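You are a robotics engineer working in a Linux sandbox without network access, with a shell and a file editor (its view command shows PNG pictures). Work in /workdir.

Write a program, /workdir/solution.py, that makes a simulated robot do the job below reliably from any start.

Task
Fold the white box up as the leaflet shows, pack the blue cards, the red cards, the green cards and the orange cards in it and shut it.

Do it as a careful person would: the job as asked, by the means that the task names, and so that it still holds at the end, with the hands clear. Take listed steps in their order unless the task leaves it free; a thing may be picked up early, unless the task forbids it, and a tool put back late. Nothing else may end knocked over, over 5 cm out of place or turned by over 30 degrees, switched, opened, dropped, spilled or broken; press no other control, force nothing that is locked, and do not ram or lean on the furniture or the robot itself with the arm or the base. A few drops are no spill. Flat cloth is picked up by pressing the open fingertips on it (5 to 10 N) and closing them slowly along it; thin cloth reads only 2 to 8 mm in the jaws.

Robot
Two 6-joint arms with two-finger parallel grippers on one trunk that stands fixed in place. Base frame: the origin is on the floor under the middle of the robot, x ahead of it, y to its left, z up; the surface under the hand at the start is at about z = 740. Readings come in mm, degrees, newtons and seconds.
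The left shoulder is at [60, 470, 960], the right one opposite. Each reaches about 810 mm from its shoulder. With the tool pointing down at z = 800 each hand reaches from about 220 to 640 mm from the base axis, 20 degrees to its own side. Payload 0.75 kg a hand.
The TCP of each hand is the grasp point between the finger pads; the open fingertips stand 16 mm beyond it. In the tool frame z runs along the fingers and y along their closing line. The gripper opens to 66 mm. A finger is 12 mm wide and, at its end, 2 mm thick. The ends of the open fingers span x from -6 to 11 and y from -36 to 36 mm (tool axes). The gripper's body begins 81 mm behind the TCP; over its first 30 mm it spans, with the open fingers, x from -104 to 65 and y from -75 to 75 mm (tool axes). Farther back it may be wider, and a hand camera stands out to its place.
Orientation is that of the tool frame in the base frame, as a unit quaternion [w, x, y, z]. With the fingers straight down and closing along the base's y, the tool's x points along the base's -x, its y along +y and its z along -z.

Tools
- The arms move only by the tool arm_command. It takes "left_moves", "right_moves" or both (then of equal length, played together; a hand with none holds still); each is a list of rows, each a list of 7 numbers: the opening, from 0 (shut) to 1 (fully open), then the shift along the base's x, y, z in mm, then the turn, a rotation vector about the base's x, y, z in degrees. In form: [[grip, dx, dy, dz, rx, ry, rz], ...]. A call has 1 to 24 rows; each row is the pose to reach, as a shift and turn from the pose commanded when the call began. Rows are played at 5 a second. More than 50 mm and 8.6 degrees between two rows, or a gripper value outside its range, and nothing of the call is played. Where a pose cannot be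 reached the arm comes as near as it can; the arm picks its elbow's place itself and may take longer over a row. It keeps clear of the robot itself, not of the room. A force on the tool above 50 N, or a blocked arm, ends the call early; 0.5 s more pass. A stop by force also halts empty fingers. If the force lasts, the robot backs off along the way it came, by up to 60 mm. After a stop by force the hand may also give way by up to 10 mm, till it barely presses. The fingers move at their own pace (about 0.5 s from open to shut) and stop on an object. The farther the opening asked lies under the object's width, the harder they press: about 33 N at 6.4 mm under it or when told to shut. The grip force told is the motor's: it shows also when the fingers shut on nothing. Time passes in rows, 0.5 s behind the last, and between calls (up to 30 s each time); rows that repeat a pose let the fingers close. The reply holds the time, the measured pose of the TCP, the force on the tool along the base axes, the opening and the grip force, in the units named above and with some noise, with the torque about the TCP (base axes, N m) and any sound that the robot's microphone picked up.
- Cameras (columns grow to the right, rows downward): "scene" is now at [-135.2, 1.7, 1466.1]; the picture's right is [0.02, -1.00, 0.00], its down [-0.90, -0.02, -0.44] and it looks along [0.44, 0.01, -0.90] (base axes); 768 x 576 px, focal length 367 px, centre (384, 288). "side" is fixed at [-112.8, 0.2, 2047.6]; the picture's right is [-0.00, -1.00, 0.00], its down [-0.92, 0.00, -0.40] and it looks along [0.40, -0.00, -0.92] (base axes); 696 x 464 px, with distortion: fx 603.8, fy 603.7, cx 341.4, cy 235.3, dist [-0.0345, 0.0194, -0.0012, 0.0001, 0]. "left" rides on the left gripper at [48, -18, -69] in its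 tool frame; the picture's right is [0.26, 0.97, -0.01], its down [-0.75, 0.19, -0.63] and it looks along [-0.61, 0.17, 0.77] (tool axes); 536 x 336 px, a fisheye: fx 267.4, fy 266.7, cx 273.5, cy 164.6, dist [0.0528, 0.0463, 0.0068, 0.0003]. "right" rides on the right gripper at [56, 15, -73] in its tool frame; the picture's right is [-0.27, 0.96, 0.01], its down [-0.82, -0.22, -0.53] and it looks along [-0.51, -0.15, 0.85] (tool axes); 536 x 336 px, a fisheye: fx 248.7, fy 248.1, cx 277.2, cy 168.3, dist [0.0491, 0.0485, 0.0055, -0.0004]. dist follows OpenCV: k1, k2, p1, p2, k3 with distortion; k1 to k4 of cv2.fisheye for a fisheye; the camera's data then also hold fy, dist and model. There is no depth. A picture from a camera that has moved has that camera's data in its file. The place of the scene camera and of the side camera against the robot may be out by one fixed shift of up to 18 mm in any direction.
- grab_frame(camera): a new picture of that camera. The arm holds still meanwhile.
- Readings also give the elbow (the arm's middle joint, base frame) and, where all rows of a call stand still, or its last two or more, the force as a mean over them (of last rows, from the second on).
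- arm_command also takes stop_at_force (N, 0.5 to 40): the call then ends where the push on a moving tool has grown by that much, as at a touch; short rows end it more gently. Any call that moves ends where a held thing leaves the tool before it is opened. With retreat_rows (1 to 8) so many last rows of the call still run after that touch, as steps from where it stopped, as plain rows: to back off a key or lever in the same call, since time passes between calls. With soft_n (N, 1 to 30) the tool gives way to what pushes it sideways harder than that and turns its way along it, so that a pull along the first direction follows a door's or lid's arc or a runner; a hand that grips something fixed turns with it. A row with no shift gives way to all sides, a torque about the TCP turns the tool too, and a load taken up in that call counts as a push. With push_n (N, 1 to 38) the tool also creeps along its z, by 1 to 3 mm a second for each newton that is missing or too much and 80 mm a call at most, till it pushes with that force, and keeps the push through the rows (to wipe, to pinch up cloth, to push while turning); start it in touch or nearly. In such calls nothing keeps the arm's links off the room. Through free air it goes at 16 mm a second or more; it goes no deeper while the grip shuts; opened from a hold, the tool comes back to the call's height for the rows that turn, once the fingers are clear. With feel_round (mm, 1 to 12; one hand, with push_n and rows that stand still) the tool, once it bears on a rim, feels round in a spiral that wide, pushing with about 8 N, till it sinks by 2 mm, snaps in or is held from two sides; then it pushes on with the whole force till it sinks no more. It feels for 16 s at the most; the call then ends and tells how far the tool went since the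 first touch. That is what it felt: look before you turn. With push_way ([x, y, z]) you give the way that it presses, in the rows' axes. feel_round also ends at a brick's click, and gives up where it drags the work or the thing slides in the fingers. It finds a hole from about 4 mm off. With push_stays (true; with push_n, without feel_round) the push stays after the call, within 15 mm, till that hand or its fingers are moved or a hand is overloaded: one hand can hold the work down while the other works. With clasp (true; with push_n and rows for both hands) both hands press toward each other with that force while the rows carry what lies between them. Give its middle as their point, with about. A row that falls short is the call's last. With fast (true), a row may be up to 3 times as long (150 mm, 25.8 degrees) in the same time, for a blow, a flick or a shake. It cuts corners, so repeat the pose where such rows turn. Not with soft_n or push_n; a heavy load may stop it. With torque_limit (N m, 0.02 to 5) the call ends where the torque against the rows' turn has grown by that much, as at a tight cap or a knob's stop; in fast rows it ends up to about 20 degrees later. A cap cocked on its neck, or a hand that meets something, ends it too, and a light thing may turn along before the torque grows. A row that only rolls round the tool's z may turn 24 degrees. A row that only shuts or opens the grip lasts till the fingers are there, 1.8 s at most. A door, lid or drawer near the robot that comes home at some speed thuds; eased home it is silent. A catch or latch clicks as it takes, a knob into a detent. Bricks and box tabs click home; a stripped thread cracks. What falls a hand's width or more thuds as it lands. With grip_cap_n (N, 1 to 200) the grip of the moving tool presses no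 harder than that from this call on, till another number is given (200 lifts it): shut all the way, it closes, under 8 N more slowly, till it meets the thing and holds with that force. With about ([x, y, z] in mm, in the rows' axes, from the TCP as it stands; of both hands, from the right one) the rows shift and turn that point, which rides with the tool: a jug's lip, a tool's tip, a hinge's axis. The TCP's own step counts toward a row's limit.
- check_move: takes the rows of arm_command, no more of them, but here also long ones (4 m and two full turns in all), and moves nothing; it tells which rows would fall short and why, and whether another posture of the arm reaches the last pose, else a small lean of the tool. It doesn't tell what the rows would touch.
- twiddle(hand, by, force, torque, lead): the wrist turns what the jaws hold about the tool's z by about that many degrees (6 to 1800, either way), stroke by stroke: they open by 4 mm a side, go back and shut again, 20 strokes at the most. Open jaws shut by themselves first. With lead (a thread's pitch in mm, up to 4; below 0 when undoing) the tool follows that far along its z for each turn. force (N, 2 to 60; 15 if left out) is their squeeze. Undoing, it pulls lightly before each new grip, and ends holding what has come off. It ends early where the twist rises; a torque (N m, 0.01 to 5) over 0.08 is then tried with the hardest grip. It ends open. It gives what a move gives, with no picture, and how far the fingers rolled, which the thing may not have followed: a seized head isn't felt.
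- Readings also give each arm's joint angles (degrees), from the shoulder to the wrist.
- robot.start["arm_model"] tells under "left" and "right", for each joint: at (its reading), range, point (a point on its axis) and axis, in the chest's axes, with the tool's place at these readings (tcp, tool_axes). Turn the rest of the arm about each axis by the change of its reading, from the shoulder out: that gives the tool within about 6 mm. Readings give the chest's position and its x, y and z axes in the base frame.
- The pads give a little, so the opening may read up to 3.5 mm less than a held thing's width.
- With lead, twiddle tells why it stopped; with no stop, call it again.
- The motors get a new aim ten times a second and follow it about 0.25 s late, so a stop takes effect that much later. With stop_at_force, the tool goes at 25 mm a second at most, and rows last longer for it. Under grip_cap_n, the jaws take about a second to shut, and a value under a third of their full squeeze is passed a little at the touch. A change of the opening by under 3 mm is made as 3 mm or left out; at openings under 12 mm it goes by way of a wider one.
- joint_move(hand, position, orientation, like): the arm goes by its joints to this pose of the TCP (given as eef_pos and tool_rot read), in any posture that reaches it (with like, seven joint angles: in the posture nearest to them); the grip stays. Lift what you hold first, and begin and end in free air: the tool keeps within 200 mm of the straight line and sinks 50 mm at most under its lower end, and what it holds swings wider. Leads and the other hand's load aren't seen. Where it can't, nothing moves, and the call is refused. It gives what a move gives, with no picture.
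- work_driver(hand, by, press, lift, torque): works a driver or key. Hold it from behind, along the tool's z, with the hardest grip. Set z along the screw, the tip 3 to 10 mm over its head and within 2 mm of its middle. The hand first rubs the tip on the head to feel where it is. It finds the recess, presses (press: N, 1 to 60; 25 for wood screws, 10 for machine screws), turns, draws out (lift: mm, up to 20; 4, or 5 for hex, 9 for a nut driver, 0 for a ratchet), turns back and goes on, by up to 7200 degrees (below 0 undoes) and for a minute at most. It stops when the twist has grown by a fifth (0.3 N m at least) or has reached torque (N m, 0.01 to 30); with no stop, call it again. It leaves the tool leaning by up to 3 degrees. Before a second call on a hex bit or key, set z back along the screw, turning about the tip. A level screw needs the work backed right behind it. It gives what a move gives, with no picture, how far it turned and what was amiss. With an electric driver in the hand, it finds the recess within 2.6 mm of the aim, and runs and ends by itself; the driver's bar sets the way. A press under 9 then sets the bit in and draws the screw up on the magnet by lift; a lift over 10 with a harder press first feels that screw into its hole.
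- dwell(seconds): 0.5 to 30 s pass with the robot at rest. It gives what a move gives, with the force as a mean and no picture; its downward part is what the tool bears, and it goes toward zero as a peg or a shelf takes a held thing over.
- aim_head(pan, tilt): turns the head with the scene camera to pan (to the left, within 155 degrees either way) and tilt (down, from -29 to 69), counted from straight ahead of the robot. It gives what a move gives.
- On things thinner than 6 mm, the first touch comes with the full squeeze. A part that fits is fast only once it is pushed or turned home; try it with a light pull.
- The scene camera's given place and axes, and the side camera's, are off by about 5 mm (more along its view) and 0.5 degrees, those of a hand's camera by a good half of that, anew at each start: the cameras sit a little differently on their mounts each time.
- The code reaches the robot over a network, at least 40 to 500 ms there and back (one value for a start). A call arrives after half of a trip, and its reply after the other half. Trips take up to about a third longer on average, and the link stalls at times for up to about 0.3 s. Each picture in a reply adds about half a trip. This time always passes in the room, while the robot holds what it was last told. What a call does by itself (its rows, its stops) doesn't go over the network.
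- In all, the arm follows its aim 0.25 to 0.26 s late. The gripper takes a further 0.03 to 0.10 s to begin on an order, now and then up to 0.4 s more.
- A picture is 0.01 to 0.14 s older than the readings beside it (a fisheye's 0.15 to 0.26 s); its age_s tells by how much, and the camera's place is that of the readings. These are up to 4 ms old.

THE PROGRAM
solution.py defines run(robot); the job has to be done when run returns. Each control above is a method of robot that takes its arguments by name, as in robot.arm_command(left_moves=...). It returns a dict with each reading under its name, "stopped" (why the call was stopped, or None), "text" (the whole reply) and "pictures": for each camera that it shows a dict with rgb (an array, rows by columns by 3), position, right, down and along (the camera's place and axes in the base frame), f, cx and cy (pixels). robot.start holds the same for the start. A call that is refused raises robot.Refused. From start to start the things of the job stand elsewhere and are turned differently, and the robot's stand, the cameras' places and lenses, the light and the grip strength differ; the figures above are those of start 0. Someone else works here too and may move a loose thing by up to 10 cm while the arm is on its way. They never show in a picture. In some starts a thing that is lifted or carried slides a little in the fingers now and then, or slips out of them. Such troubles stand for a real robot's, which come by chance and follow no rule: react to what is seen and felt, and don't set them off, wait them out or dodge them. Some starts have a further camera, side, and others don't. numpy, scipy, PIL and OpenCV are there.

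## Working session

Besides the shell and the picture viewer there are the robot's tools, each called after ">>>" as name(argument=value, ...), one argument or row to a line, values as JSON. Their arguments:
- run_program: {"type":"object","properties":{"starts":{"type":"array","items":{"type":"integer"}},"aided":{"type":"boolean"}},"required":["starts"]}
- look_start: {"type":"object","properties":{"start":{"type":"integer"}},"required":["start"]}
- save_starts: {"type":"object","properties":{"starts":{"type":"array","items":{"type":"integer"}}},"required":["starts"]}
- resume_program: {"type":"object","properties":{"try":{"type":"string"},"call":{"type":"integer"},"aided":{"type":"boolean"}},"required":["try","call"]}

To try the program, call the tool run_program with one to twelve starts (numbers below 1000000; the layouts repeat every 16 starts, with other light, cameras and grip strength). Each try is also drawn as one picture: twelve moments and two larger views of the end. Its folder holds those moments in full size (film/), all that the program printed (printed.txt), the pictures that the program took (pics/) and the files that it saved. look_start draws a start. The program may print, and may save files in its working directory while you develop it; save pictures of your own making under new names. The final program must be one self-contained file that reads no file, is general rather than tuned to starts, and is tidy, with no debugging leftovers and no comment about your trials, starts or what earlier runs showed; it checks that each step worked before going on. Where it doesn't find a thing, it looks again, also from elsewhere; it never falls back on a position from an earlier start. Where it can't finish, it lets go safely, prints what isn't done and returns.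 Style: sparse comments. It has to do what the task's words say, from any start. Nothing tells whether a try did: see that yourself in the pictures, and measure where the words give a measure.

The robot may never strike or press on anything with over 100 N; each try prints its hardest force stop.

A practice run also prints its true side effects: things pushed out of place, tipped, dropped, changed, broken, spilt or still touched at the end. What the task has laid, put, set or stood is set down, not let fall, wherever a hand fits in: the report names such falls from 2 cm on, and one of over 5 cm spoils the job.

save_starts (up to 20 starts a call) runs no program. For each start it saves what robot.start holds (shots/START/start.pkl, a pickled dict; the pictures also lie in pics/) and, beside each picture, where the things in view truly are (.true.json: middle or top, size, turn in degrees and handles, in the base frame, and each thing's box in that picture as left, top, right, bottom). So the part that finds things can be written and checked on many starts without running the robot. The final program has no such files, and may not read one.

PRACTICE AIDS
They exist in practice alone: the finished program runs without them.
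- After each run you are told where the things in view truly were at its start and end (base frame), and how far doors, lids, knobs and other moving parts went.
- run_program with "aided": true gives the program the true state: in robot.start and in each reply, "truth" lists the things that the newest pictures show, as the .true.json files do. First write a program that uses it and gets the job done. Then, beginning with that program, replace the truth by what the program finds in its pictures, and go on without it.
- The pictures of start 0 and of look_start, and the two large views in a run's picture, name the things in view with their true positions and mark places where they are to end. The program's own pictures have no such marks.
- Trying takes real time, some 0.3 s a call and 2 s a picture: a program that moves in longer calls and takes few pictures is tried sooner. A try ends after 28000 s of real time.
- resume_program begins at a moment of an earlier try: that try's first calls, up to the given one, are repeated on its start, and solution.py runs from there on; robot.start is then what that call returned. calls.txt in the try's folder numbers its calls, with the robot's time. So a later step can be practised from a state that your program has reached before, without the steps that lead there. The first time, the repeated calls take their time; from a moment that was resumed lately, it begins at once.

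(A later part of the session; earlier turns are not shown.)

>>> run_program(
  starts=[41,42,43,44,48,49,50,51,52,53,54,55],
  aided=true,
)

```text
start 41: the program ran to its end; ended at 1271 s after 584 calls; force stops 0; side effects: none; picture: runs/071_start41/film.png
truly, at the start (base frame, mm): white box middle [420.0, -64.0, 745.0], turned -14.0 degrees; blue cards middle [456.0, -349.0, 752.0], turned -167.0 degrees; white box inside top [420.0, -62.0, 746.0], turned -14.0 degrees; red cards middle [527.0, 320.0, 752.0], turned -91.0 degrees; green cards middle [413.0, 316.0, 752.0], turned -129.0 degrees; orange cards middle [293.0, -338.0, 752.0], turned -112.0 degrees; white box left front ear middle [267.0, -136.0, 745.0], turned to -0.0 degrees (shut 90.0, open 0.0); white box front wall middle [394.0, -167.0, 745.0], turned to -0.0 degrees (shut 90.0, open 0.0); white box wall top middle [387.0, -194.0, 745.0], turned to -0.0 degrees (shut 90.0, open 0.0); white box inner wall middle [380.0, -220.0, 745.0], turned to -0.0 degrees (shut 90.0, open 0.0); white box left side middle [293.0, -31.0, 745.0], turned to 0.0 degrees (shut 90.0, open 0.0); white box left back ear middle [319.0, 71.0, 745.0], turned to 0.0 degrees (shut 90.0, open 0.0); white box left lid wing middle [355.0, 170.0, 745.0], turned to 0.0 degrees (shut 90.0, open 0.0); white box right front ear middle [520.0, -200.0, 745.0], turned to -0.0 degrees (shut 90.0, open 0.0); white box back wall middle [446.0, 39.0, 745.0], turned to -0.0 degrees (shut 90.0, open 0.0); white box right side middle [547.0, -96.0, 745.0], turned to 0.0 degrees (shut 90.0, open 0.0)
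truly, at the end (base frame, mm): white box middle [401.0, -30.0, 745.0], turned 0.0 degrees; blue cards middle [362.0, -23.0, 755.0], turned 89.0 degrees; white box inside top [401.0, -28.0, 746.0], turned 0.0 degrees; red cards middle [443.0, -22.0, 755.0], turned 89.0 degrees; green cards middle [443.0, -27.0, 773.0], turned -90.0 degrees; orange cards middle [357.0, -23.0, 773.0], turned 90.0 degrees; white box left front ear middle [323.0, -108.0, 770.0], turned to 89.6 degrees (shut 90.0, open 0.0); white box wall top middle [401.0, -108.0, 794.0], turned to 92.3 degrees (shut 90.0, open 0.0); white box front wall middle [401.0, -112.0, 770.0], turned to 89.4 degrees (shut 90.0, open 0.0); white box inner wall middle [401.0, -105.0, 770.0], turned to 86.9 degrees (shut 90.0, open 0.0); white box lid flap middle [401.0, -100.0, 771.0], turned to 86.1 degrees (shut 90.0, open 0.0); white box left back ear middle [322.0, 49.0, 770.0], turned to 89.4 degrees (shut 90.0, open 0.0); white box left side middle [294.0, -30.0, 770.0], turned to 89.7 degrees (shut 90.0, open 0.0); white box left lid wing middle [299.0, -25.0, 774.0], turned to 91.3 degrees (shut 90.0, open 0.0); white box back wall middle [401.0, 53.0, 770.0], turned to 87.5 degrees (shut 90.0, open 0.0); white box lid middle [401.0, -23.0, 792.0], turned to 93.6 degrees (shut 90.0, open 0.0)
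truly, parts that move: white box left front ear turns from 90 (shut) to 0 (open) degrees: -0 at the start, -3.6 to 172 on the way, 89.6 at the end; white box front wall turns from 90 (shut) to 0 (open) degrees: -0 at the start, -0 to 91.5 on the way, 89.4 at the end; white box wall top turns from 90 (shut) to 0 (open) degrees: -0 at the start, -0 to 157.8 on the way, 92.3 at the end; white box inner wall turns from 90 (shut) to 0 (open) degrees: -0 at the start, -0 to 106.1 on the way, 86.9 at the end; white box left side turns from 90 (shut) to 0 (open) degrees: 0 at the start, 0 to 136.6 on the way, 89.7 at the end; white box left back ear turns from 90 (shut) to 0 (open) degrees: 0 at the start, -8.1 to 172 on the way, 89.4 at the end; white box left lid wing turns from 90 (shut) to 0 (open) degrees: 0 at the start, 0 to 172 on the way, 91.3 at the end; white box right front ear turns from 90 (shut) to 0 (open) degrees: -0 at the start, -0.7 to 172 on the way, 89.6 at the end
DONE

start 42: the program ran to its end; ended at 1058 s after 577 calls; force stops 0; side effects: none; picture: runs/071_start42/film.png
truly, at the start (base frame, mm): white box middle [457.0, -26.0, 741.0], turned -6.0 degrees; blue cards middle [320.0, 466.0, 747.0], turned 177.0 degrees; white box inside top [457.0, -24.0, 742.0], turned -6.0 degrees; red cards middle [404.0, -343.0, 747.0], turned 112.0 degrees; green cards middle [333.0, 378.0, 747.0], turned -19.0 degrees; orange cards middle [633.0, -312.0, 747.0], turned -35.0 degrees; white box left front ear middle [315.0, -119.0, 741.0], turned to -0.0 degrees (shut 90.0, open 0.0); white box left lid wing middle [360.0, 196.0, 741.0], turned to 0.0 degrees (shut 90.0, open 0.0); white box left side middle [327.0, -12.0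, 741.0], turned to 0.0 degrees (shut 90.0, open 0.0); white box lid middle [479.0, 180.0, 741.0], turned to 0.0 degrees (shut 90.0, open 0.0); white box front wall middle [446.0, -131.0, 741.0], turned to -0.0 degrees (shut 90.0, open 0.0); white box left back ear middle [338.0, 93.0, 741.0], turned to 0.0 degrees (shut 90.0, open 0.0); white box wall top middle [443.0, -159.0, 741.0], turned to -0.0 degrees (shut 90.0, open 0.0); white box inner wall middle [440.0, -186.0, 741.0], turned to -0.0 degrees (shut 90.0, open 0.0); white box lid flap middle [490.0, 276.0, 741.0], turned to 0.0 degrees (shut 90.0, open 0.0); white box back wall middle [469.0, 80.0, 741.0], turned to -0.0 degrees (shut 90.0, open 0.0)
truly, at the end (base frame, mm): white box middle [409.0, -34.0, 741.0], turned -1.0 degrees; blue cards middle [370.0, -24.0, 750.0], turned -92.0 degrees; white box inside top [410.0, -32.0, 742.0], turned -1.0 degrees; red cards middle [451.0, -27.0, 750.0], turned -92.0 degrees; green cards middle [451.0, -25.0, 767.0], turned 89.0 degrees; orange cards middle [368.0, -29.0, 767.0], turned 88.0 degrees; white box left front ear middle [330.0, -110.0, 765.0], turned to 89.6 degrees (shut 90.0, open 0.0); white box wall top middle [407.0, -112.0, 790.0], turned to 84.0 degrees (shut 90.0, open 0.0); white box front wall middle [407.0, -115.0, 765.0], turned to 89.4 degrees (shut 90.0, open 0.0); white box inner wall middle [408.0, -108.0, 766.0], turned to 95.2 degrees (shut 90.0, open 0.0); white box lid flap middle [408.0, -104.0, 764.0], turned to 85.9 degrees (shut 90.0, open 0.0); white box left back ear middle [332.0, 46.0, 765.0], turned to 90.2 degrees (shut 90.0, open 0.0); white box right front ear middle [485.0, -114.0, 765.0], turned to 89.6 degrees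 (shut 90.0, open 0.0); white box left side middle [303.0, -31.0, 765.0], turned to 89.5 degrees (shut 90.0, open 0.0); white box left lid wing middle [307.0, -27.0, 768.0], turned to 89.4 degrees (shut 90.0, open 0.0); white box back wall middle [412.0, 49.0, 765.0], turned to 88.0 degrees (shut 90.0, open 0.0)
truly, parts that move: white box left front ear turns from 90 (shut) to 0 (open) degrees: -0 at the start, -4.1 to 172 on the way, 89.6 at the end; white box left lid wing turns from 90 (shut) to 0 (open) degrees: 0 at the start, -1 to 172 on the way, 89.4 at the end; white box left side turns from 90 (shut) to 0 (open) degrees: 0 at the start, -0.7 to 137.1 on the way, 89.5 at the end; white box lid turns from 90 (shut) to 0 (open) degrees: 0 at the start, -0.5 to 93.9 on the way, 93.9 at the end; white box front wall turns from 90 (shut) to 0 (open) degrees: -0 at the start, -0 to 91.5 on the way, 89.4 at the end; white box left back ear turns from 90 (shut) to 0 (open) degrees: 0 at the start, -10.7 to 172 on the way, 90.2 at the end; white box wall top turns from 90 (shut) to 0 (open) degrees: -0 at the start, -0.1 to 157.9 on the way, 84 at the end; white box inner wall turns from 90 (shut) to 0 (open) degrees: -0 at the start, -0 to 118.2 on the way, 95.2 at the end
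DONE

start 43: the program ran to its end; ended at 1185 s after 603 calls; force stops 0; side effects: none; picture: runs/071_start43/film.png
truly, at the start (base frame, mm): white box middle [444.0, -25.0, 751.0], turned -9.0 degrees; blue cards middle [711.0, 284.0, 759.0], turned -15.0 degrees; white box inside top [445.0, -23.0, 753.0], turned -9.0 degrees; red cards middle [461.0, -294.0, 759.0], turned -95.0 degrees; green cards middle [335.0, 339.0, 759.0], turned -119.0 degrees; orange cards middle [622.0, -263.0, 759.0], turned 171.0 degrees; white box left front ear middle [298.0, -110.0, 751.0], turned to -0.0 degrees (shut 90.0, open 0.0); white box left side middle [315.0, -4.0, 751.0], turned to 0.0 degrees (shut 90.0, open 0.0); white box left back ear middle [332.0, 101.0, 751.0], turned to 0.0 degrees (shut 90.0, open 0.0); white box left lid wing middle [359.0, 202.0, 751.0], turned to 0.0 degrees (shut 90.0, open 0.0); white box front wall middle [427.0, -130.0, 751.0], turned to -0.0 degrees (shut 90.0, open 0.0); white box wall top middle [422.0, -157.0, 751.0], turned to -0.0 degrees (shut 90.0, open 0.0); white box inner wall middle [418.0, -184.0, 751.0], turned to -0.0 degrees (shut 90.0, open 0.0); white box lid middle [478.0, 179.0, 751.0], turned to 0.0 degrees (shut 90.0, open 0.0); white box back wall middle [462.0, 80.0, 751.0], turned to -0.0 degrees (shut 90.0, open 0.0); white box lid flap middle [494.0, 275.0, 751.0], turned to 0.0 degrees (shut 90.0, open 0.0)
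truly, at the end (base frame, mm): white box middle [409.0, -26.0, 751.0], turned -1.0 degrees; blue cards middle [369.0, -16.0, 762.0], turned -91.0 degrees; white box inside top [409.0, -24.0, 753.0], turned -1.0 degrees; red cards middle [447.0, -22.0, 762.0], turned 88.0 degrees; green cards middle [450.0, -20.0, 779.0], turned -91.0 degrees; orange cards middle [364.0, -21.0, 779.0], turned -91.0 degrees; white box left front ear middle [330.0, -103.0, 776.0], turned to 89.6 degrees (shut 90.0, open 0.0); white box wall top middle [407.0, -104.0, 800.0], turned to 88.9 degrees (shut 90.0, open 0.0); white box front wall middle [407.0, -107.0, 776.0], turned to 89.4 degrees (shut 90.0, open 0.0); white box inner wall middle [407.0, -100.0, 776.0], turned to 90.3 degrees (shut 90.0, open 0.0); white box lid flap middle [407.0, -96.0, 778.0], turned to 86.4 degrees (shut 90.0, open 0.0); white box left back ear middle [331.0, 54.0, 776.0], turned to 89.5 degrees (shut 90.0, open 0.0); white box right front ear middle [485.0, -105.0, 776.0], turned to 89.6 degrees (shut 90.0, open 0.0); white box left side middle [302.0, -24.0, 776.0], turned to 89.3 degrees (shut 90.0, open 0.0); white box back wall middle [410.0, 57.0, 776.0], turned to 87.5 degrees (shut 90.0, open 0.0); white box left lid wing middle [307.0, -20.0, 780.0], turned to 90.0 degrees (shut 90.0, open 0.0)
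truly, parts that move: white box left front ear turns from 90 (shut) to 0 (open) degrees: -0 at the start, -9.3 to 172 on the way, 89.6 at the end; white box left side turns from 90 (shut) to 0 (open) degrees: 0 at the start, -0.7 to 139.5 on the way, 89.3 at the end; white box left back ear turns from 90 (shut) to 0 (open) degrees: 0 at the start, -11.9 to 172 on the way, 89.5 at the end; white box left lid wing turns from 90 (shut) to 0 (open) degrees: 0 at the start, -1.2 to 172 on the way, 90 at the end; white box front wall turns from 90 (shut) to 0 (open) degrees: -0 at the start, -0 to 91.6 on the way, 89.4 at the end; white box wall top turns from 90 (shut) to 0 (open) degrees: -0 at the start, -0.1 to 157.5 on the way, 88.9 at the end; white box inner wall turns from 90 (shut) to 0 (open) degrees: -0 at the start, -0 to 111.7 on the way, 90.3 at the end; white box lid turns from 90 (shut) to 0 (open) degrees: 0 at the start, 0 to 93.3 on the way, 93.3 at the end
DONE

start 44: the program ran to its end; ended at 1237 s after 632 calls; force stops 0; side effects: none; picture: runs/071_start44/film.png
truly, at the start (base frame, mm): white box middle [401.0, -1.0, 742.0], turned 7.0 degrees; blue cards middle [533.0, 395.0, 749.0], turned 81.0 degrees; white box inside top [401.0, 0.0, 743.0], turned 7.0 degrees; red cards middle [432.0, -282.0, 749.0], turned 125.0 degrees; green cards middle [311.0, 410.0, 749.0], turned -127.0 degrees; orange cards middle [641.0, -221.0, 749.0], turned -64.0 degrees; white box wall top middle [418.0, -135.0, 742.0], turned to -0.0 degrees (shut 90.0, open 0.0); white box inner wall middle [422.0, -162.0, 742.0], turned to -0.0 degrees (shut 90.0, open 0.0); white box front wall middle [415.0, -107.0, 742.0], turned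 to -0.0 degrees (shut 90.0, open 0.0); white box left front ear middle [285.0, -125.0, 742.0], turned to -0.0 degrees (shut 90.0, open 0.0); white box lid middle [374.0, 204.0, 742.0], turned to 0.0 degrees (shut 90.0, open 0.0); white box back wall middle [387.0, 104.0, 742.0], turned to -0.0 degrees (shut 90.0, open 0.0); white box right front ear middle [545.0, -91.0, 742.0], turned to -0.0 degrees (shut 90.0, open 0.0); white box left side middle [271.0, -18.0, 742.0], turned to 0.0 degrees (shut 90.0, open 0.0); white box lid flap middle [362.0, 300.0, 742.0], turned to 0.0 degrees (shut 90.0, open 0.0); white box left lid wing middle [254.0, 192.0, 742.0], turned to 0.0 degrees (shut 90.0, open 0.0)
truly, at the end (base frame, mm): white box middle [401.0, -27.0, 742.0], turned 0.0 degrees; blue cards middle [362.0, -17.0, 752.0], turned 89.0 degrees; white box inside top [401.0, -25.0, 743.0], turned 0.0 degrees; red cards middle [440.0, -21.0, 752.0], turned -91.0 degrees; green cards middle [440.0, -18.0, 769.0], turned -90.0 degrees; orange cards middle [359.0, -22.0, 769.0], turned 88.0 degrees; white box left front ear middle [323.0, -105.0, 766.0], turned to 89.6 degrees (shut 90.0, open 0.0); white box wall top middle [401.0, -105.0, 791.0], turned to 85.9 degrees (shut 90.0, open 0.0); white box front wall middle [401.0, -109.0, 766.0], turned to 89.4 degrees (shut 90.0, open 0.0); white box inner wall middle [401.0, -102.0, 767.0], turned to 93.5 degrees (shut 90.0, open 0.0); white box lid flap middle [401.0, -97.0, 766.0], turned to 86.1 degrees (shut 90.0, open 0.0); white box left back ear middle [323.0, 52.0, 766.0], turned to 90.4 degrees (shut 90.0, open 0.0); white box right front ear middle [478.0, -106.0, 766.0], turned to 89.6 degrees (shut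 90.0, open 0.0); white box left side middle [295.0, -26.0, 766.0], turned to 89.4 degrees (shut 90.0, open 0.0); white box back wall middle [402.0, 56.0, 766.0], turned to 88.1 degrees (shut 90.0, open 0.0); white box left lid wing middle [299.0, -22.0, 770.0], turned to 89.7 degrees (shut 90.0, open 0.0)
truly, parts that move: white box wall top turns from 90 (shut) to 0 (open) degrees: -0 at the start, -0 to 157.8 on the way, 85.9 at the end; white box inner wall turns from 90 (shut) to 0 (open) degrees: -0 at the start, -0 to 111.1 on the way, 93.5 at the end; white box front wall turns from 90 (shut) to 0 (open) degrees: -0 at the start, -0 to 91.6 on the way, 89.4 at the end; white box left front ear turns from 90 (shut) to 0 (open) degrees: -0 at the start, -4.7 to 172 on the way, 89.6 at the end; white box lid turns from 90 (shut) to 0 (open) degrees: 0 at the start, 0 to 93.5 on the way, 93.5 at the end; white box back wall turns from 90 (shut) to 0 (open) degrees: -0 at the start, -0.7 to 90.5 on the way, 88.1 at the end; white box right front ear turns from 90 (shut) to 0 (open) degrees: -0 at the start, -1.2 to 172 on the way, 89.6 at the end; white box left side turns from 90 (shut) to 0 (open) degrees: 0 at the start, 0 to 138 on the way, 89.4 at the end
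DONE

start 48: the program ran to its end; ended at 1081 s after 559 calls; force stops 0; side effects: none; picture: runs/071_start48/film.png
truly, at the start (base frame, mm): white box middle [396.0, -119.0, 742.0], turned -13.0 degrees; blue cards middle [296.0, -354.0, 750.0], turned 15.0 degrees; white box inside top [396.0, -117.0, 743.0], turned -13.0 degrees; red cards middle [373.0, 264.0, 750.0], turned -36.0 degrees; green cards middle [515.0, -391.0, 750.0], turned -160.0 degrees; orange cards middle [445.0, 348.0, 750.0], turned 169.0 degrees; white box left lid wing middle [327.0, 114.0, 742.0], turned to 0.0 degrees (shut 90.0, open 0.0); white box lid middle [444.0, 83.0, 742.0], turned to 0.0 degrees (shut 90.0, open 0.0); white box left back ear middle [293.0, 14.0, 742.0], turned to 0.0 degrees (shut 90.0, open 0.0); white box front wall middle [371.0, -222.0, 742.0], turned to -0.0 degrees (shut 90.0, open 0.0); white box wall top middle [365.0, -250.0, 742.0], turned to -0.0 degrees (shut 90.0, open 0.0); white box inner wall middle [358.0, -276.0, 742.0], turned to -0.0 degrees (shut 90.0, open 0.0); white box lid flap middle [466.0, 177.0, 742.0], turned to 0.0 degrees (shut 90.0, open 0.0); white box back wall middle [420.0, -16.0, 742.0], turned to -0.0 degrees (shut 90.0, open 0.0); white box left front ear middle [243.0, -193.0, 742.0], turned to -0.0 degrees (shut 90.0, open 0.0); white box right front ear middle [498.0, -254.0, 742.0], turned to -0.0 degrees (shut 90.0, open 0.0)
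truly, at the end (base frame, mm): white box middle [405.0, -35.0, 742.0], turned -1.0 degrees; blue cards middle [362.0, -27.0, 753.0], turned -90.0 degrees; white box inside top [405.0, -33.0, 743.0], turned -1.0 degrees; red cards middle [444.0, -30.0, 753.0], turned 90.0 degrees; green cards middle [444.0, -30.0, 772.0], turned -91.0 degrees; orange cards middle [364.0, -27.0, 772.0], turned -91.0 degrees; white box left front ear middle [326.0, -112.0, 767.0], turned to 89.6 degrees (shut 90.0, open 0.0); white box wall top middle [404.0, -113.0, 791.0], turned to 86.4 degrees (shut 90.0, open 0.0); white box front wall middle [404.0, -117.0, 767.0], turned to 89.4 degrees (shut 90.0, open 0.0); white box inner wall middle [404.0, -109.0, 767.0], turned to 92.7 degrees (shut 90.0, open 0.0); white box lid flap middle [404.0, -105.0, 769.0], turned to 86.5 degrees (shut 90.0, open 0.0); white box left back ear middle [326.0, 45.0, 767.0], turned to 89.6 degrees (shut 90.0, open 0.0); white box right front ear middle [481.0, -114.0, 767.0], turned to 89.6 degrees (shut 90.0, open 0.0); white box left side middle [298.0, -33.0, 767.0], turned to 89.3 degrees (shut 90.0, open 0.0); white box left lid wing middle [303.0, -29.0, 771.0], turned to 90.4 degrees (shut 90.0, open 0.0); white box back wall middle [406.0, 48.0, 767.0], turned to 87.5 degrees (shut 90.0, open 0.0)
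truly, parts that move: white box left lid wing turns from 90 (shut) to 0 (open) degrees: 0 at the start, 0 to 172 on the way, 90.4 at the end; white box lid turns from 90 (shut) to 0 (open) degrees: 0 at the start, -0.6 to 93.2 on the way, 93.2 at the end; white box left back ear turns from 90 (shut) to 0 (open) degrees: 0 at the start, -10.5 to 172 on the way, 89.6 at the end; white box front wall turns from 90 (shut) to 0 (open) degrees: -0 at the start, -0 to 91.5 on the way, 89.4 at the end; white box wall top turns from 90 (shut) to 0 (open) degrees: -0 at the start, -0 to 157.8 on the way, 86.4 at the end; white box inner wall turns from 90 (shut) to 0 (open) degrees: -0 at the start, -0 to 108.5 on the way, 92.7 at the end; white box lid flap turns from 90 (shut) to 0 (open) degrees: 0 at the start, 0 to 122.3 on the way, 86.5 at the end; white box back wall turns from 90 (shut) to 0 (open) degrees: -0 at the start, -0.1 to 90.6 on the way, 87.5 at the end
DONE

start 49: the program ran to its end; ended at 1025 s after 525 calls; force stops 0; side effects: none; picture: runs/071_start49/film.png
truly, at the start (base frame, mm): white box middle [463.0, -114.0, 746.0], turned 6.0 degrees; blue cards middle [418.0, 276.0, 753.0], turned -55.0 degrees; white box inside top [463.0, -112.0, 748.0], turned 6.0 degrees; red cards middle [442.0, -388.0, 753.0], turned 84.0 degrees; green cards middle [610.0, 339.0, 753.0], turned -167.0 degrees; orange cards middle [533.0, -365.0, 753.0], turned -89.0 degrees; white box inner wall middle [480.0, -274.0, 746.0], turned to -0.0 degrees (shut 90.0, open 0.0); white box wall top middle [477.0, -247.0, 746.0], turned to -0.0 degrees (shut 90.0, open 0.0); white box front wall middle [474.0, -219.0, 746.0], turned to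 -0.0 degrees (shut 90.0, open 0.0); white box left lid wing middle [320.0, 83.0, 746.0], turned to 0.0 degrees (shut 90.0, open 0.0); white box left front ear middle [344.0, -234.0, 746.0], turned to -0.0 degrees (shut 90.0, open 0.0); white box lid middle [441.0, 93.0, 746.0], turned to 0.0 degrees (shut 90.0, open 0.0); white box lid flap middle [431.0, 189.0, 746.0], turned to 0.0 degrees (shut 90.0, open 0.0); white box right front ear middle [605.0, -206.0, 746.0], turned to -0.0 degrees (shut 90.0, open 0.0); white box left back ear middle [322.0, -22.0, 746.0], turned to 0.0 degrees (shut 90.0, open 0.0); white box back wall middle [452.0, -8.0, 746.0], turned to -0.0 degrees (shut 90.0, open 0.0)
truly, at the end (base frame, mm): white box middle [407.0, -23.0, 746.0], turned 0.0 degrees; blue cards middle [363.0, -17.0, 756.0], turned 89.0 degrees; red cards middle [443.0, -20.0, 756.0], turned 90.0 degrees; green cards middle [445.0, -16.0, 773.0], turned 90.0 degrees; orange cards middle [364.0, -17.0, 773.0], turned 89.0 degrees; white box left front ear middle [329.0, -102.0, 771.0], turned to 89.6 degrees (shut 90.0, open 0.0); white box wall top middle [407.0, -102.0, 795.0], turned to 86.9 degrees (shut 90.0, open 0.0); white box front wall middle [407.0, -105.0, 771.0], turned to 89.4 degrees (shut 90.0, open 0.0); white box inner wall middle [407.0, -98.0, 771.0], turned to 92.3 degrees (shut 90.0, open 0.0); white box lid flap middle [407.0, -94.0, 772.0], turned to 86.3 degrees (shut 90.0, open 0.0); white box left back ear middle [327.0, 55.0, 771.0], turned to 89.6 degrees (shut 90.0, open 0.0); white box right front ear middle [484.0, -102.0, 771.0], turned to 89.6 degrees (shut 90.0, open 0.0); white box back wall middle [407.0, 59.0, 771.0], turned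 to 87.6 degrees (shut 90.0, open 0.0); white box left side middle [300.0, -23.0, 771.0], turned to 89.4 degrees (shut 90.0, open 0.0); white box left lid wing middle [305.0, -19.0, 775.0], turned to 89.6 degrees (shut 90.0, open 0.0); white box lid middle [407.0, -16.0, 794.0], turned to 93.4 degrees (shut 90.0, open 0.0)
truly, parts that move: white box inner wall turns from 90 (shut) to 0 (open) degrees: -0 at the start, -0 to 112.9 on the way, 92.3 at the end; white box wall top turns from 90 (shut) to 0 (open) degrees: -0 at the start, -0 to 157.6 on the way, 86.9 at the end; white box front wall turns from 90 (shut) to 0 (open) degrees: -0 at the start, -0 to 91.6 on the way, 89.4 at the end; white box left lid wing turns from 90 (shut) to 0 (open) degrees: 0 at the start, -0.6 to 172 on the way, 89.6 at the end; white box left front ear turns from 90 (shut) to 0 (open) degrees: -0 at the start, -4.2 to 172 on the way, 89.6 at the end; white box lid turns from 90 (shut) to 0 (open) degrees: 0 at the start, -0.5 to 93.4 on the way, 93.4 at the end; white box lid flap turns from 90 (shut) to 0 (open) degrees: 0 at the start, 0 to 127.9 on the way, 86.3 at the end; white box right front ear turns from 90 (shut) to 0 (open) degrees: -0 at the start, -0.4 to 172 on the way, 89.6 at the end
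DONE

start 50: the program ran to its end; ended at 1060 s after 514 calls; force stops 0; side effects: none; picture: runs/071_start50/film.png
truly, at the start (base frame, mm): white box middle [397.0, -72.0, 749.0], turned 14.0 degrees; blue cards middle [385.0, -375.0, 757.0], turned 126.0 degrees; white box inside top [397.0, -70.0, 750.0], turned 14.0 degrees; red cards middle [650.0, -230.0, 757.0], turned 118.0 degrees; green cards middle [271.0, 359.0, 757.0], turned -46.0 degrees; orange cards middle [431.0, 387.0, 757.0], turned -110.0 degrees; white box front wall middle [423.0, -175.0, 749.0], turned to -0.0 degrees (shut 90.0, open 0.0); white box wall top middle [430.0, -202.0, 749.0], turned to -0.0 degrees (shut 90.0, open 0.0); white box inner wall middle [437.0, -229.0, 749.0], turned to -0.0 degrees (shut 90.0, open 0.0); white box left front ear middle [296.0, -208.0, 749.0], turned to -0.0 degrees (shut 90.0, open 0.0); white box left side middle [270.0, -104.0, 749.0], turned to 0.0 degrees (shut 90.0, open 0.0); white box lid middle [346.0, 129.0, 749.0], turned to 0.0 degrees (shut 90.0, open 0.0); white box lid flap middle [322.0, 222.0, 749.0], turned to 0.0 degrees (shut 90.0, open 0.0); white box right front ear middle [550.0, -144.0, 749.0], turned to -0.0 degrees (shut 90.0, open 0.0); white box left lid wing middle [228.0, 102.0, 749.0], turned to 0.0 degrees (shut 90.0, open 0.0); white box back wall middle [371.0, 31.0, 749.0], turned to -0.0 degrees (shut 90.0, open 0.0)
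truly, at the end (base frame, mm): white box middle [403.0, -24.0, 749.0], turned 0.0 degrees; blue cards middle [360.0, -21.0, 760.0], turned -89.0 degrees; white box inside top [403.0, -23.0, 750.0], turned 0.0 degrees; red cards middle [441.0, -24.0, 760.0], turned -89.0 degrees; green cards middle [439.0, -15.0, 778.0], turned 91.0 degrees; orange cards middle [361.0, -18.0, 778.0], turned -91.0 degrees; white box left front ear middle [326.0, -103.0, 774.0], turned to 89.6 degrees (shut 90.0, open 0.0); white box wall top middle [403.0, -103.0, 798.0], turned to 86.1 degrees (shut 90.0, open 0.0); white box front wall middle [403.0, -106.0, 774.0], turned to 89.4 degrees (shut 90.0, open 0.0); white box inner wall middle [403.0, -99.0, 774.0], turned to 93.1 degrees (shut 90.0, open 0.0); white box lid flap middle [403.0, -95.0, 776.0], turned to 87.0 degrees (shut 90.0, open 0.0); white box left back ear middle [323.0, 54.0, 774.0], turned to 90.1 degrees (shut 90.0, open 0.0); white box right front ear middle [481.0, -103.0, 774.0], turned to 89.6 degrees (shut 90.0, open 0.0); white box back wall middle [403.0, 58.0, 774.0], turned to 87.8 degrees (shut 90.0, open 0.0); white box left side middle [296.0, -25.0, 774.0], turned to 89.3 degrees (shut 90.0, open 0.0); white box left lid wing middle [300.0, -21.0, 778.0], turned to 88.9 degrees (shut 90.0, open 0.0)
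truly, parts that move: white box front wall turns from 90 (shut) to 0 (open) degrees: -0 at the start, -0 to 91.5 on the way, 89.4 at the end; white box wall top turns from 90 (shut) to 0 (open) degrees: -0 at the start, -0 to 156.2 on the way, 86.1 at the end; white box inner wall turns from 90 (shut) to 0 (open) degrees: -0 at the start, -0 to 109.3 on the way, 93.1 at the end; white box left front ear turns from 90 (shut) to 0 (open) degrees: -0 at the start, -4.4 to 172 on the way, 89.6 at the end; white box left side turns from 90 (shut) to 0 (open) degrees: 0 at the start, 0 to 137.8 on the way, 89.3 at the end; white box lid turns from 90 (shut) to 0 (open) degrees: 0 at the start, 0 to 92.8 on the way, 92.8 at the end; white box lid flap turns from 90 (shut) to 0 (open) degrees: 0 at the start, 0 to 125.7 on the way, 87 at the end; white box right front ear turns from 90 (shut) to 0 (open) degrees: -0 at the start, -1.4 to 172 on the way, 89.6 at the end
DONE

start 51: the program ran to its end; ended at 1015 s after 440 calls; force stops 0; side effects: none; picture: runs/071_start51/film.png
truly, at the start (base frame, mm): white box middle [355.0, -21.0, 732.0], turned 6.0 degrees; blue cards middle [334.0, -354.0, 740.0], turned 179.0 degrees; white box inside top [355.0, -20.0, 733.0], turned 6.0 degrees; red cards middle [536.0, -380.0, 740.0], turned -41.0 degrees; green cards middle [339.0, 376.0, 740.0], turned -173.0 degrees; orange cards middle [569.0, 236.0, 740.0], turned -164.0 degrees; white box lid middle [332.0, 185.0, 732.0], turned to 0.0 degrees (shut 90.0, open 0.0); white box right lid wing middle [452.0, 201.0, 732.0], turned to 0.0 degrees (shut 90.0, open 0.0); white box front wall middle [367.0, -127.0, 732.0], turned to -0.0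 degrees (shut 90.0, open 0.0); white box wall top middle [370.0, -155.0, 732.0], turned to -0.0 degrees (shut 90.0, open 0.0); white box back wall middle [344.0, 84.0, 732.0], turned to -0.0 degrees (shut 90.0, open 0.0); white box inner wall middle [373.0, -182.0, 732.0], turned to -0.0 degrees (shut 90.0, open 0.0); white box left front ear middle [237.0, -143.0, 732.0], turned to -0.0 degrees (shut 90.0, open 0.0); white box lid flap middle [322.0, 281.0, 732.0], turned to 0.0 degrees (shut 90.0, open 0.0); white box right back ear middle [474.0, 98.0, 732.0], turned to 0.0 degrees (shut 90.0, open 0.0); white box left side middle [225.0, -36.0, 732.0], turned to 0.0 degrees (shut 90.0, open 0.0)
truly, at the end (base frame, mm): white box middle [407.0, -123.0, 732.0], turned 1.0 degrees; blue cards middle [327.0, -374.0, 740.0], turned 179.0 degrees; white box inside top [407.0, -121.0, 733.0], turned 1.0 degrees; red cards middle [536.0, -380.0, 740.0], turned -41.0 degrees; green cards middle [339.0, 376.0, 740.0], turned -173.0 degrees; orange cards middle [577.0, 237.0, 740.0], turned -157.0 degrees; white box wall top middle [408.0, -202.0, 781.0], turned to 92.2 degrees (shut 90.0, open 0.0); white box lid flap middle [404.0, 181.0, 732.0], turned to 0.1 degrees (shut 90.0, open 0.0); white box front wall middle [408.0, -205.0, 756.0], turned to 89.4 degrees (shut 90.0, open 0.0); white box inner wall middle [408.0, -198.0, 756.0], turned to 87.0 degrees (shut 90.0, open 0.0); white box right front ear middle [486.0, -201.0, 757.0], turned to 89.6 degrees (shut 90.0, open 0.0); white box left front ear middle [331.0, -202.0, 756.0], turned to 89.6 degrees (shut 90.0, open 0.0); white box lid middle [405.0, 84.0, 732.0], turned to 0.0 degrees (shut 90.0, open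 0.0); white box right lid wing middle [507.0, 89.0, 751.0], turned to 91.1 degrees (shut 90.0, open 0.0); white box left lid wing middle [284.0, 86.0, 732.0], turned to 0.7 degrees (shut 90.0, open 0.0); white box right side middle [514.0, -122.0, 756.0], turned to 89.4 degrees (shut 90.0, open 0.0)
truly, parts that move: white box lid turns from 90 (shut) to 0 (open) degrees: 0 at the start, -0.5 to 1.8 on the way, 0 at the end; white box right lid wing turns from 90 (shut) to 0 (open) degrees: 0 at the start, 0 to 172 on the way, 91.1 at the end; white box front wall turns from 90 (shut) to 0 (open) degrees: -0 at the start, -0 to 91.5 on the way, 89.4 at the end; white box wall top turns from 90 (shut) to 0 (open) degrees: -0 at the start, -0 to 157.5 on the way, 92.2 at the end; white box back wall turns from 90 (shut) to 0 (open) degrees: -0 at the start, -1.5 to 1.2 on the way, -0 at the end; white box inner wall turns from 90 (shut) to 0 (open) degrees: -0 at the start, -0 to 103.5 on the way, 87 at the end; white box left front ear turns from 90 (shut) to 0 (open) degrees: -0 at the start, -4.9 to 172 on the way, 89.6 at the end; white box lid flap turns from 90 (shut) to 0 (open) degrees: 0 at the start, 0 to 0.1 on the way, 0.1 at the end
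folding the near wing: there is no room to set the orange cards aside
folding the near wing: the orange cards were moved
folding the near wing: the orange cards were moved
folding the near wing: there is no room to set the orange cards aside
folding the near wing: the orange cards were moved
EXC

start 52: the program ran to its end; ended at 1209 s after 524 calls; force stops 0; side effects: none; picture: runs/071_start52/film.png
truly, at the start (base frame, mm): white box middle [426.0, 64.0, 740.0], turned 176.0 degrees; blue cards middle [304.0, -374.0, 748.0], turned 161.0 degrees; white box inside top [426.0, 63.0, 742.0], turned 176.0 degrees; red cards middle [570.0, 404.0, 748.0], turned -108.0 degrees; green cards middle [307.0, 354.0, 748.0], turned -109.0 degrees; orange cards middle [437.0, -316.0, 748.0], turned -20.0 degrees; white box front wall middle [434.0, 170.0, 740.0], turned to -0.0 degrees (shut 90.0, open 0.0); white box wall top middle [435.0, 198.0, 740.0], turned to -0.0 degrees (shut 90.0, open 0.0); white box right front ear middle [303.0, 181.0, 740.0], turned to -0.0 degrees (shut 90.0, open 0.0); white box right lid wing middle [291.0, -137.0, 740.0], turned to 0.0 degrees (shut 90.0, open 0.0); white box inner wall middle [437.0, 225.0, 740.0], turned to -0.0 degrees (shut 90.0, open 0.0); white box lid middle [412.0, -142.0, 740.0], turned to 0.0 degrees (shut 90.0, open 0.0); white box right back ear middle [288.0, -32.0, 740.0], turned to 0.0 degrees (shut 90.0, open 0.0); white box right side middle [295.0, 73.0, 740.0], turned to 0.0 degrees (shut 90.0, open 0.0); white box lid flap middle [405.0, -239.0, 740.0], turned to 0.0 degrees (shut 90.0, open 0.0); white box back wall middle [419.0, -42.0, 740.0], turned to -0.0 degrees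 (shut 90.0, open 0.0)
truly, at the end (base frame, mm): white box middle [400.0, 26.0, 740.0], turned 179.0 degrees; blue cards middle [359.0, 18.0, 751.0], turned 90.0 degrees; white box inside top [400.0, 24.0, 742.0], turned 179.0 degrees; red cards middle [438.0, 22.0, 751.0], turned 89.0 degrees; green cards middle [438.0, 20.0, 768.0], turned 89.0 degrees; orange cards middle [357.0, 17.0, 768.0], turned 90.0 degrees; white box right front ear middle [324.0, 106.0, 765.0], turned to 89.6 degrees (shut 90.0, open 0.0); white box wall top middle [401.0, 105.0, 789.0], turned to 91.7 degrees (shut 90.0, open 0.0); white box front wall middle [402.0, 108.0, 765.0], turned to 89.4 degrees (shut 90.0, open 0.0); white box inner wall middle [401.0, 101.0, 765.0], turned to 87.4 degrees (shut 90.0, open 0.0); white box lid flap middle [401.0, 96.0, 765.0], turned to 85.6 degrees (shut 90.0, open 0.0); white box right back ear middle [320.0, -51.0, 765.0], turned to 89.4 degrees (shut 90.0, open 0.0); white box back wall middle [399.0, -56.0, 765.0], turned to 87.5 degrees (shut 90.0, open 0.0); white box left front ear middle [479.0, 103.0, 765.0], turned to 89.6 degrees (shut 90.0, open 0.0); white box right side middle [293.0, 28.0, 765.0], turned to 89.5 degrees (shut 90.0, open 0.0); white box right lid wing middle [299.0, 24.0, 768.0], turned to 91.5 degrees (shut 90.0, open 0.0)
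truly, parts that move: white box front wall turns from 90 (shut) to 0 (open) degrees: -0 at the start, -0 to 91.5 on the way, 89.4 at the end; white box wall top turns from 90 (shut) to 0 (open) degrees: -0 at the start, -0 to 156.5 on the way, 91.7 at the end; white box right front ear turns from 90 (shut) to 0 (open) degrees: -0 at the start, -5.1 to 172 on the way, 89.6 at the end; white box right lid wing turns from 90 (shut) to 0 (open) degrees: 0 at the start, 0 to 172 on the way, 91.5 at the end; white box inner wall turns from 90 (shut) to 0 (open) degrees: -0 at the start, -0 to 107.2 on the way, 87.4 at the end; white box lid turns from 90 (shut) to 0 (open) degrees: 0 at the start, -0.4 to 94.1 on the way, 94.1 at the end; white box right back ear turns from 90 (shut) to 0 (open) degrees: 0 at the start, -11.4 to 172 on the way, 89.4 at the end; white box right side turns from 90 (shut) to 0 (open) degrees: 0 at the start, 0 to 137.5 on the way, 89.5 at the end
DONE

start 53: the program ran to its end; ended at 1069 s after 580 calls; force stops 0; side effects: none; picture: runs/071_start53/film.png
truly, at the start (base frame, mm): white box middle [432.0, -111.0, 732.0], turned 2.0 degrees; blue cards middle [328.0, 316.0, 739.0], turned -85.0 degrees; white box inside top [432.0, -109.0, 733.0], turned 2.0 degrees; red cards middle [560.0, -346.0, 739.0], turned -24.0 degrees; green cards middle [459.0, 366.0, 739.0], turned 69.0 degrees; orange cards middle [374.0, -366.0, 739.0], turned 114.0 degrees; white box left front ear middle [305.0, -224.0, 732.0], turned to -0.0 degrees (shut 90.0, open 0.0); white box wall top middle [437.0, -245.0, 732.0], turned to -0.0 degrees (shut 90.0, open 0.0); white box front wall middle [436.0, -217.0, 732.0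], turned to -0.0 degrees (shut 90.0, open 0.0); white box inner wall middle [438.0, -272.0, 732.0], turned to -0.0 degrees (shut 90.0, open 0.0); white box left side middle [301.0, -116.0, 732.0], turned to 0.0 degrees (shut 90.0, open 0.0); white box left lid wing middle [303.0, 94.0, 732.0], turned to 0.0 degrees (shut 90.0, open 0.0); white box lid middle [424.0, 96.0, 732.0], turned to 0.0 degrees (shut 90.0, open 0.0); white box left back ear middle [297.0, -11.0, 732.0], turned to 0.0 degrees (shut 90.0, open 0.0); white box back wall middle [428.0, -5.0, 732.0], turned to -0.0 degrees (shut 90.0, open 0.0); white box lid flap middle [420.0, 192.0, 732.0], turned to 0.0 degrees (shut 90.0, open 0.0)
truly, at the end (base frame, mm): white box middle [408.0, -31.0, 732.0], turned 0.0 degrees; blue cards middle [366.0, -21.0, 742.0], turned 90.0 degrees; white box inside top [408.0, -29.0, 733.0], turned 0.0 degrees; red cards middle [448.0, -27.0, 742.0], turned 90.0 degrees; green cards middle [446.0, -22.0, 759.0], turned 91.0 degrees; orange cards middle [366.0, -30.0, 759.0], turned -90.0 degrees; white box left front ear middle [330.0, -109.0, 757.0], turned to 89.6 degrees (shut 90.0, open 0.0); white box wall top middle [408.0, -109.0, 781.0], turned to 88.2 degrees (shut 90.0, open 0.0); white box front wall middle [408.0, -113.0, 757.0], turned to 89.4 degrees (shut 90.0, open 0.0); white box inner wall middle [408.0, -106.0, 757.0], turned to 91.0 degrees (shut 90.0, open 0.0); white box lid flap middle [408.0, -101.0, 758.0], turned to 86.2 degrees (shut 90.0, open 0.0); white box left back ear middle [329.0, 48.0, 757.0], turned to 89.5 degrees (shut 90.0, open 0.0); white box right front ear middle [485.0, -109.0, 757.0], turned to 89.6 degrees (shut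 90.0, open 0.0); white box left side middle [301.0, -31.0, 757.0], turned to 89.4 degrees (shut 90.0, open 0.0); white box left lid wing middle [306.0, -27.0, 761.0], turned to 89.1 degrees (shut 90.0, open 0.0); white box back wall middle [408.0, 52.0, 757.0], turned to 87.5 degrees (shut 90.0, open 0.0)
truly, parts that move: white box left front ear turns from 90 (shut) to 0 (open) degrees: -0 at the start, -4.1 to 172 on the way, 89.6 at the end; white box wall top turns from 90 (shut) to 0 (open) degrees: -0 at the start, -0 to 157.5 on the way, 88.2 at the end; white box front wall turns from 90 (shut) to 0 (open) degrees: -0 at the start, -0 to 91.5 on the way, 89.4 at the end; white box inner wall turns from 90 (shut) to 0 (open) degrees: -0 at the start, -0 to 110.1 on the way, 91 at the end; white box left side turns from 90 (shut) to 0 (open) degrees: 0 at the start, 0 to 137.3 on the way, 89.4 at the end; white box left lid wing turns from 90 (shut) to 0 (open) degrees: 0 at the start, 0 to 172 on the way, 89.1 at the end; white box lid turns from 90 (shut) to 0 (open) degrees: 0 at the start, -0.1 to 93.5 on the way, 93.5 at the end; white box left back ear turns from 90 (shut) to 0 (open) degrees: 0 at the start, -16.1 to 172 on the way, 89.5 at the end
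DONE

start 54: the program ran to its end; ended at 440 s after 210 calls; force stops 0; side effects: none; picture: runs/071_start54/film.png
truly, at the start (base frame, mm): white box middle [486.0, -121.0, 745.0], turned 8.0 degrees; blue cards middle [617.0, -347.0, 754.0], turned 105.0 degrees; white box inside top [485.0, -119.0, 747.0], turned 8.0 degrees; red cards middle [426.0, -471.0, 754.0], turned 65.0 degrees; green cards middle [419.0, 417.0, 754.0], turned -64.0 degrees; orange cards middle [379.0, 284.0, 754.0], turned 67.0 degrees; white box left lid wing middle [338.0, 72.0, 745.0], turned to 0.0 degrees (shut 90.0, open 0.0); white box left front ear middle [370.0, -245.0, 745.0], turned to -0.0 degrees (shut 90.0, open 0.0); white box lid flap middle [445.0, 181.0, 745.0], turned to 0.0 degrees (shut 90.0, open 0.0); white box left side middle [356.0, -138.0, 745.0], turned to 0.0 degrees (shut 90.0, open 0.0); white box lid middle [458.0, 85.0, 745.0], turned to 0.0 degrees (shut 90.0, open 0.0); white box left back ear middle [342.0, -33.0, 745.0], turned to 0.0 degrees (shut 90.0, open 0.0); white box front wall middle [500.0, -226.0, 745.0], turned to -0.0 degrees (shut 90.0, open 0.0); white box wall top middle [504.0, -254.0, 745.0], turned to -0.0 degrees (shut 90.0, open 0.0); white box back wall middle [471.0, -15.0, 745.0], turned to -0.0 degrees (shut 90.0, open 0.0); white box inner wall middle [507.0, -281.0, 745.0], turned to -0.0 degrees (shut 90.0, open 0.0)
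truly, at the end (base frame, mm): white box middle [408.0, -79.0, 745.0], turned -4.0 degrees; blue cards middle [575.0, -378.0, 754.0], turned 179.0 degrees; white box inside top [408.0, -77.0, 747.0], turned -4.0 degrees; red cards middle [426.0, -471.0, 754.0], turned 65.0 degrees; green cards middle [419.0, 417.0, 754.0], turned -64.0 degrees; orange cards middle [532.0, 348.0, 754.0], turned -1.0 degrees; white box lid flap middle [426.0, 225.0, 745.0], turned to 0.0 degrees (shut 90.0, open 0.0); white box inner wall middle [398.0, -240.0, 746.0], turned to -0.0 degrees (shut 90.0, open 0.0); white box wall top middle [399.0, -212.0, 746.0], turned to -0.1 degrees (shut 90.0, open 0.0); white box front wall middle [401.0, -185.0, 746.0], turned to 0.4 degrees (shut 90.0, open 0.0); white box lid middle [420.0, 128.0, 745.0], turned to -0.0 degrees (shut 90.0, open 0.0); white box right front ear middle [532.0, -194.0, 745.0], turned to 0.1 degrees (shut 90.0, open 0.0); white box left front ear middle [270.0, -178.0, 745.0], turned to 0.0 degrees (shut 90.0, open 0.0); white box right lid wing middle [541.0, 124.0, 745.0], turned to 0.0 degrees (shut 90.0, open 0.0); white box left lid wing middle [300.0, 139.0, 745.0], turned to 0.0 degrees (shut 90.0, open 0.0); white box back wall middle [414.0, 27.0, 745.0], turned to 0.0 degrees (shut 90.0, open 0.0)
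truly, parts that move: white box left lid wing turns from 90 (shut) to 0 (open) degrees: 0 at the start, 0 to 0 on the way, 0 at the end; white box left front ear turns from 90 (shut) to 0 (open) degrees: -0 at the start, -0 to 0.1 on the way, 0 at the end; white box lid flap turns from 90 (shut) to 0 (open) degrees: 0 at the start, 0 to 0 on the way, 0 at the end; white box left side turns from 90 (shut) to 0 (open) degrees: 0 at the start, 0 to 0.1 on the way, 0.1 at the end; white box lid turns from 90 (shut) to 0 (open) degrees: 0 at the start, 0 to 1.7 on the way, -0 at the end; white box left back ear turns from 90 (shut) to 0 (open) degrees: 0 at the start, 0 to 1.3 on the way, 0.9 at the end; white box front wall turns from 90 (shut) to 0 (open) degrees: -0 at the start, -0 to 1.5 on the way, 0.4 at the end; white box wall top turns from 90 (shut) to 0 (open) degrees: -0 at the start, -0.1 to -0 on the way, -0.1 at the end
EXC

start 55: the program ran to its end; ended at 1298 s after 590 calls; force stops 0; side effects: none; picture: runs/071_start55/film.png
truly, at the start (base frame, mm): white box middle [490.0, -18.0, 747.0], turned -3.0 degrees; blue cards middle [533.0, 363.0, 755.0], turned 50.0 degrees; white box inside top [490.0, -16.0, 748.0], turned -3.0 degrees; red cards middle [523.0, -344.0, 755.0], turned -115.0 degrees; green cards middle [405.0, 371.0, 755.0], turned -165.0 degrees; orange cards middle [331.0, -349.0, 755.0], turned 101.0 degrees; white box left lid wing middle [380.0, 198.0, 747.0], turned to 0.0 degrees (shut 90.0, open 0.0); white box left back ear middle [365.0, 94.0, 747.0], turned to 0.0 degrees (shut 90.0, open 0.0); white box left front ear middle [354.0, -119.0, 747.0], turned to -0.0 degrees (shut 90.0,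 open 0.0); white box left side middle [359.0, -11.0, 747.0], turned to 0.0 degrees (shut 90.0, open 0.0); white box lid middle [500.0, 189.0, 747.0], turned to 0.0 degrees (shut 90.0, open 0.0); white box back wall middle [495.0, 88.0, 747.0], turned to -0.0 degrees (shut 90.0, open 0.0); white box lid flap middle [505.0, 286.0, 747.0], turned to 0.0 degrees (shut 90.0, open 0.0); white box front wall middle [485.0, -124.0, 747.0], turned to -0.0 degrees (shut 90.0, open 0.0); white box wall top middle [483.0, -152.0, 747.0], turned to -0.0 degrees (shut 90.0, open 0.0); white box inner wall middle [482.0, -179.0, 747.0], turned to -0.0 degrees (shut 90.0, open 0.0)
truly, at the end (base frame, mm): white box middle [408.0, -29.0, 747.0], turned -1.0 degrees; blue cards middle [367.0, -18.0, 758.0], turned -92.0 degrees; white box inside top [408.0, -28.0, 748.0], turned -1.0 degrees; red cards middle [450.0, -24.0, 758.0], turned 87.0 degrees; green cards middle [448.0, -20.0, 776.0], turned -91.0 degrees; orange cards middle [368.0, -19.0, 776.0], turned -91.0 degrees; white box left front ear middle [329.0, -106.0, 771.0], turned to 89.6 degrees (shut 90.0, open 0.0); white box wall top middle [406.0, -108.0, 796.0], turned to 89.3 degrees (shut 90.0, open 0.0); white box front wall middle [406.0, -111.0, 772.0], turned to 89.4 degrees (shut 90.0, open 0.0); white box inner wall middle [406.0, -104.0, 772.0], turned to 89.9 degrees (shut 90.0, open 0.0); white box lid flap middle [407.0, -99.0, 773.0], turned to 86.1 degrees (shut 90.0, open 0.0); white box left back ear middle [331.0, 51.0, 771.0], turned to 89.4 degrees (shut 90.0, open 0.0); white box right front ear middle [484.0, -109.0, 772.0], turned to 89.6 degrees (shut 90.0, open 0.0); white box left side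 middle [302.0, -27.0, 772.0], turned to 90.2 degrees (shut 90.0, open 0.0); white box left lid wing middle [307.0, -23.0, 775.0], turned to 91.3 degrees (shut 90.0, open 0.0); white box back wall middle [410.0, 53.0, 772.0], turned to 87.5 degrees (shut 90.0, open 0.0)
truly, parts that move: white box left lid wing turns from 90 (shut) to 0 (open) degrees: 0 at the start, 0 to 172 on the way, 91.3 at the end; white box left back ear turns from 90 (shut) to 0 (open) degrees: 0 at the start, -13.4 to 172 on the way, 89.4 at the end; white box left front ear turns from 90 (shut) to 0 (open) degrees: -0 at the start, -5.8 to 172 on the way, 89.6 at the end; white box left side turns from 90 (shut) to 0 (open) degrees: 0 at the start, 0 to 137.9 on the way, 90.2 at the end; white box lid turns from 90 (shut) to 0 (open) degrees: 0 at the start, -0.5 to 93.6 on the way, 93.6 at the end; white box back wall turns from 90 (shut) to 0 (open) degrees: -0 at the start, -1.1 to 90.6 on the way, 87.5 at the end; white box lid flap turns from 90 (shut) to 0 (open) degrees: 0 at the start, 0 to 113.7 on the way, 86.1 at the end; white box front wall turns from 90 (shut) to 0 (open) degrees: -0 at the start, -0 to 91.5 on the way, 89.4 at the end
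packing the blue cards: the blue cards were moved
DONE
```

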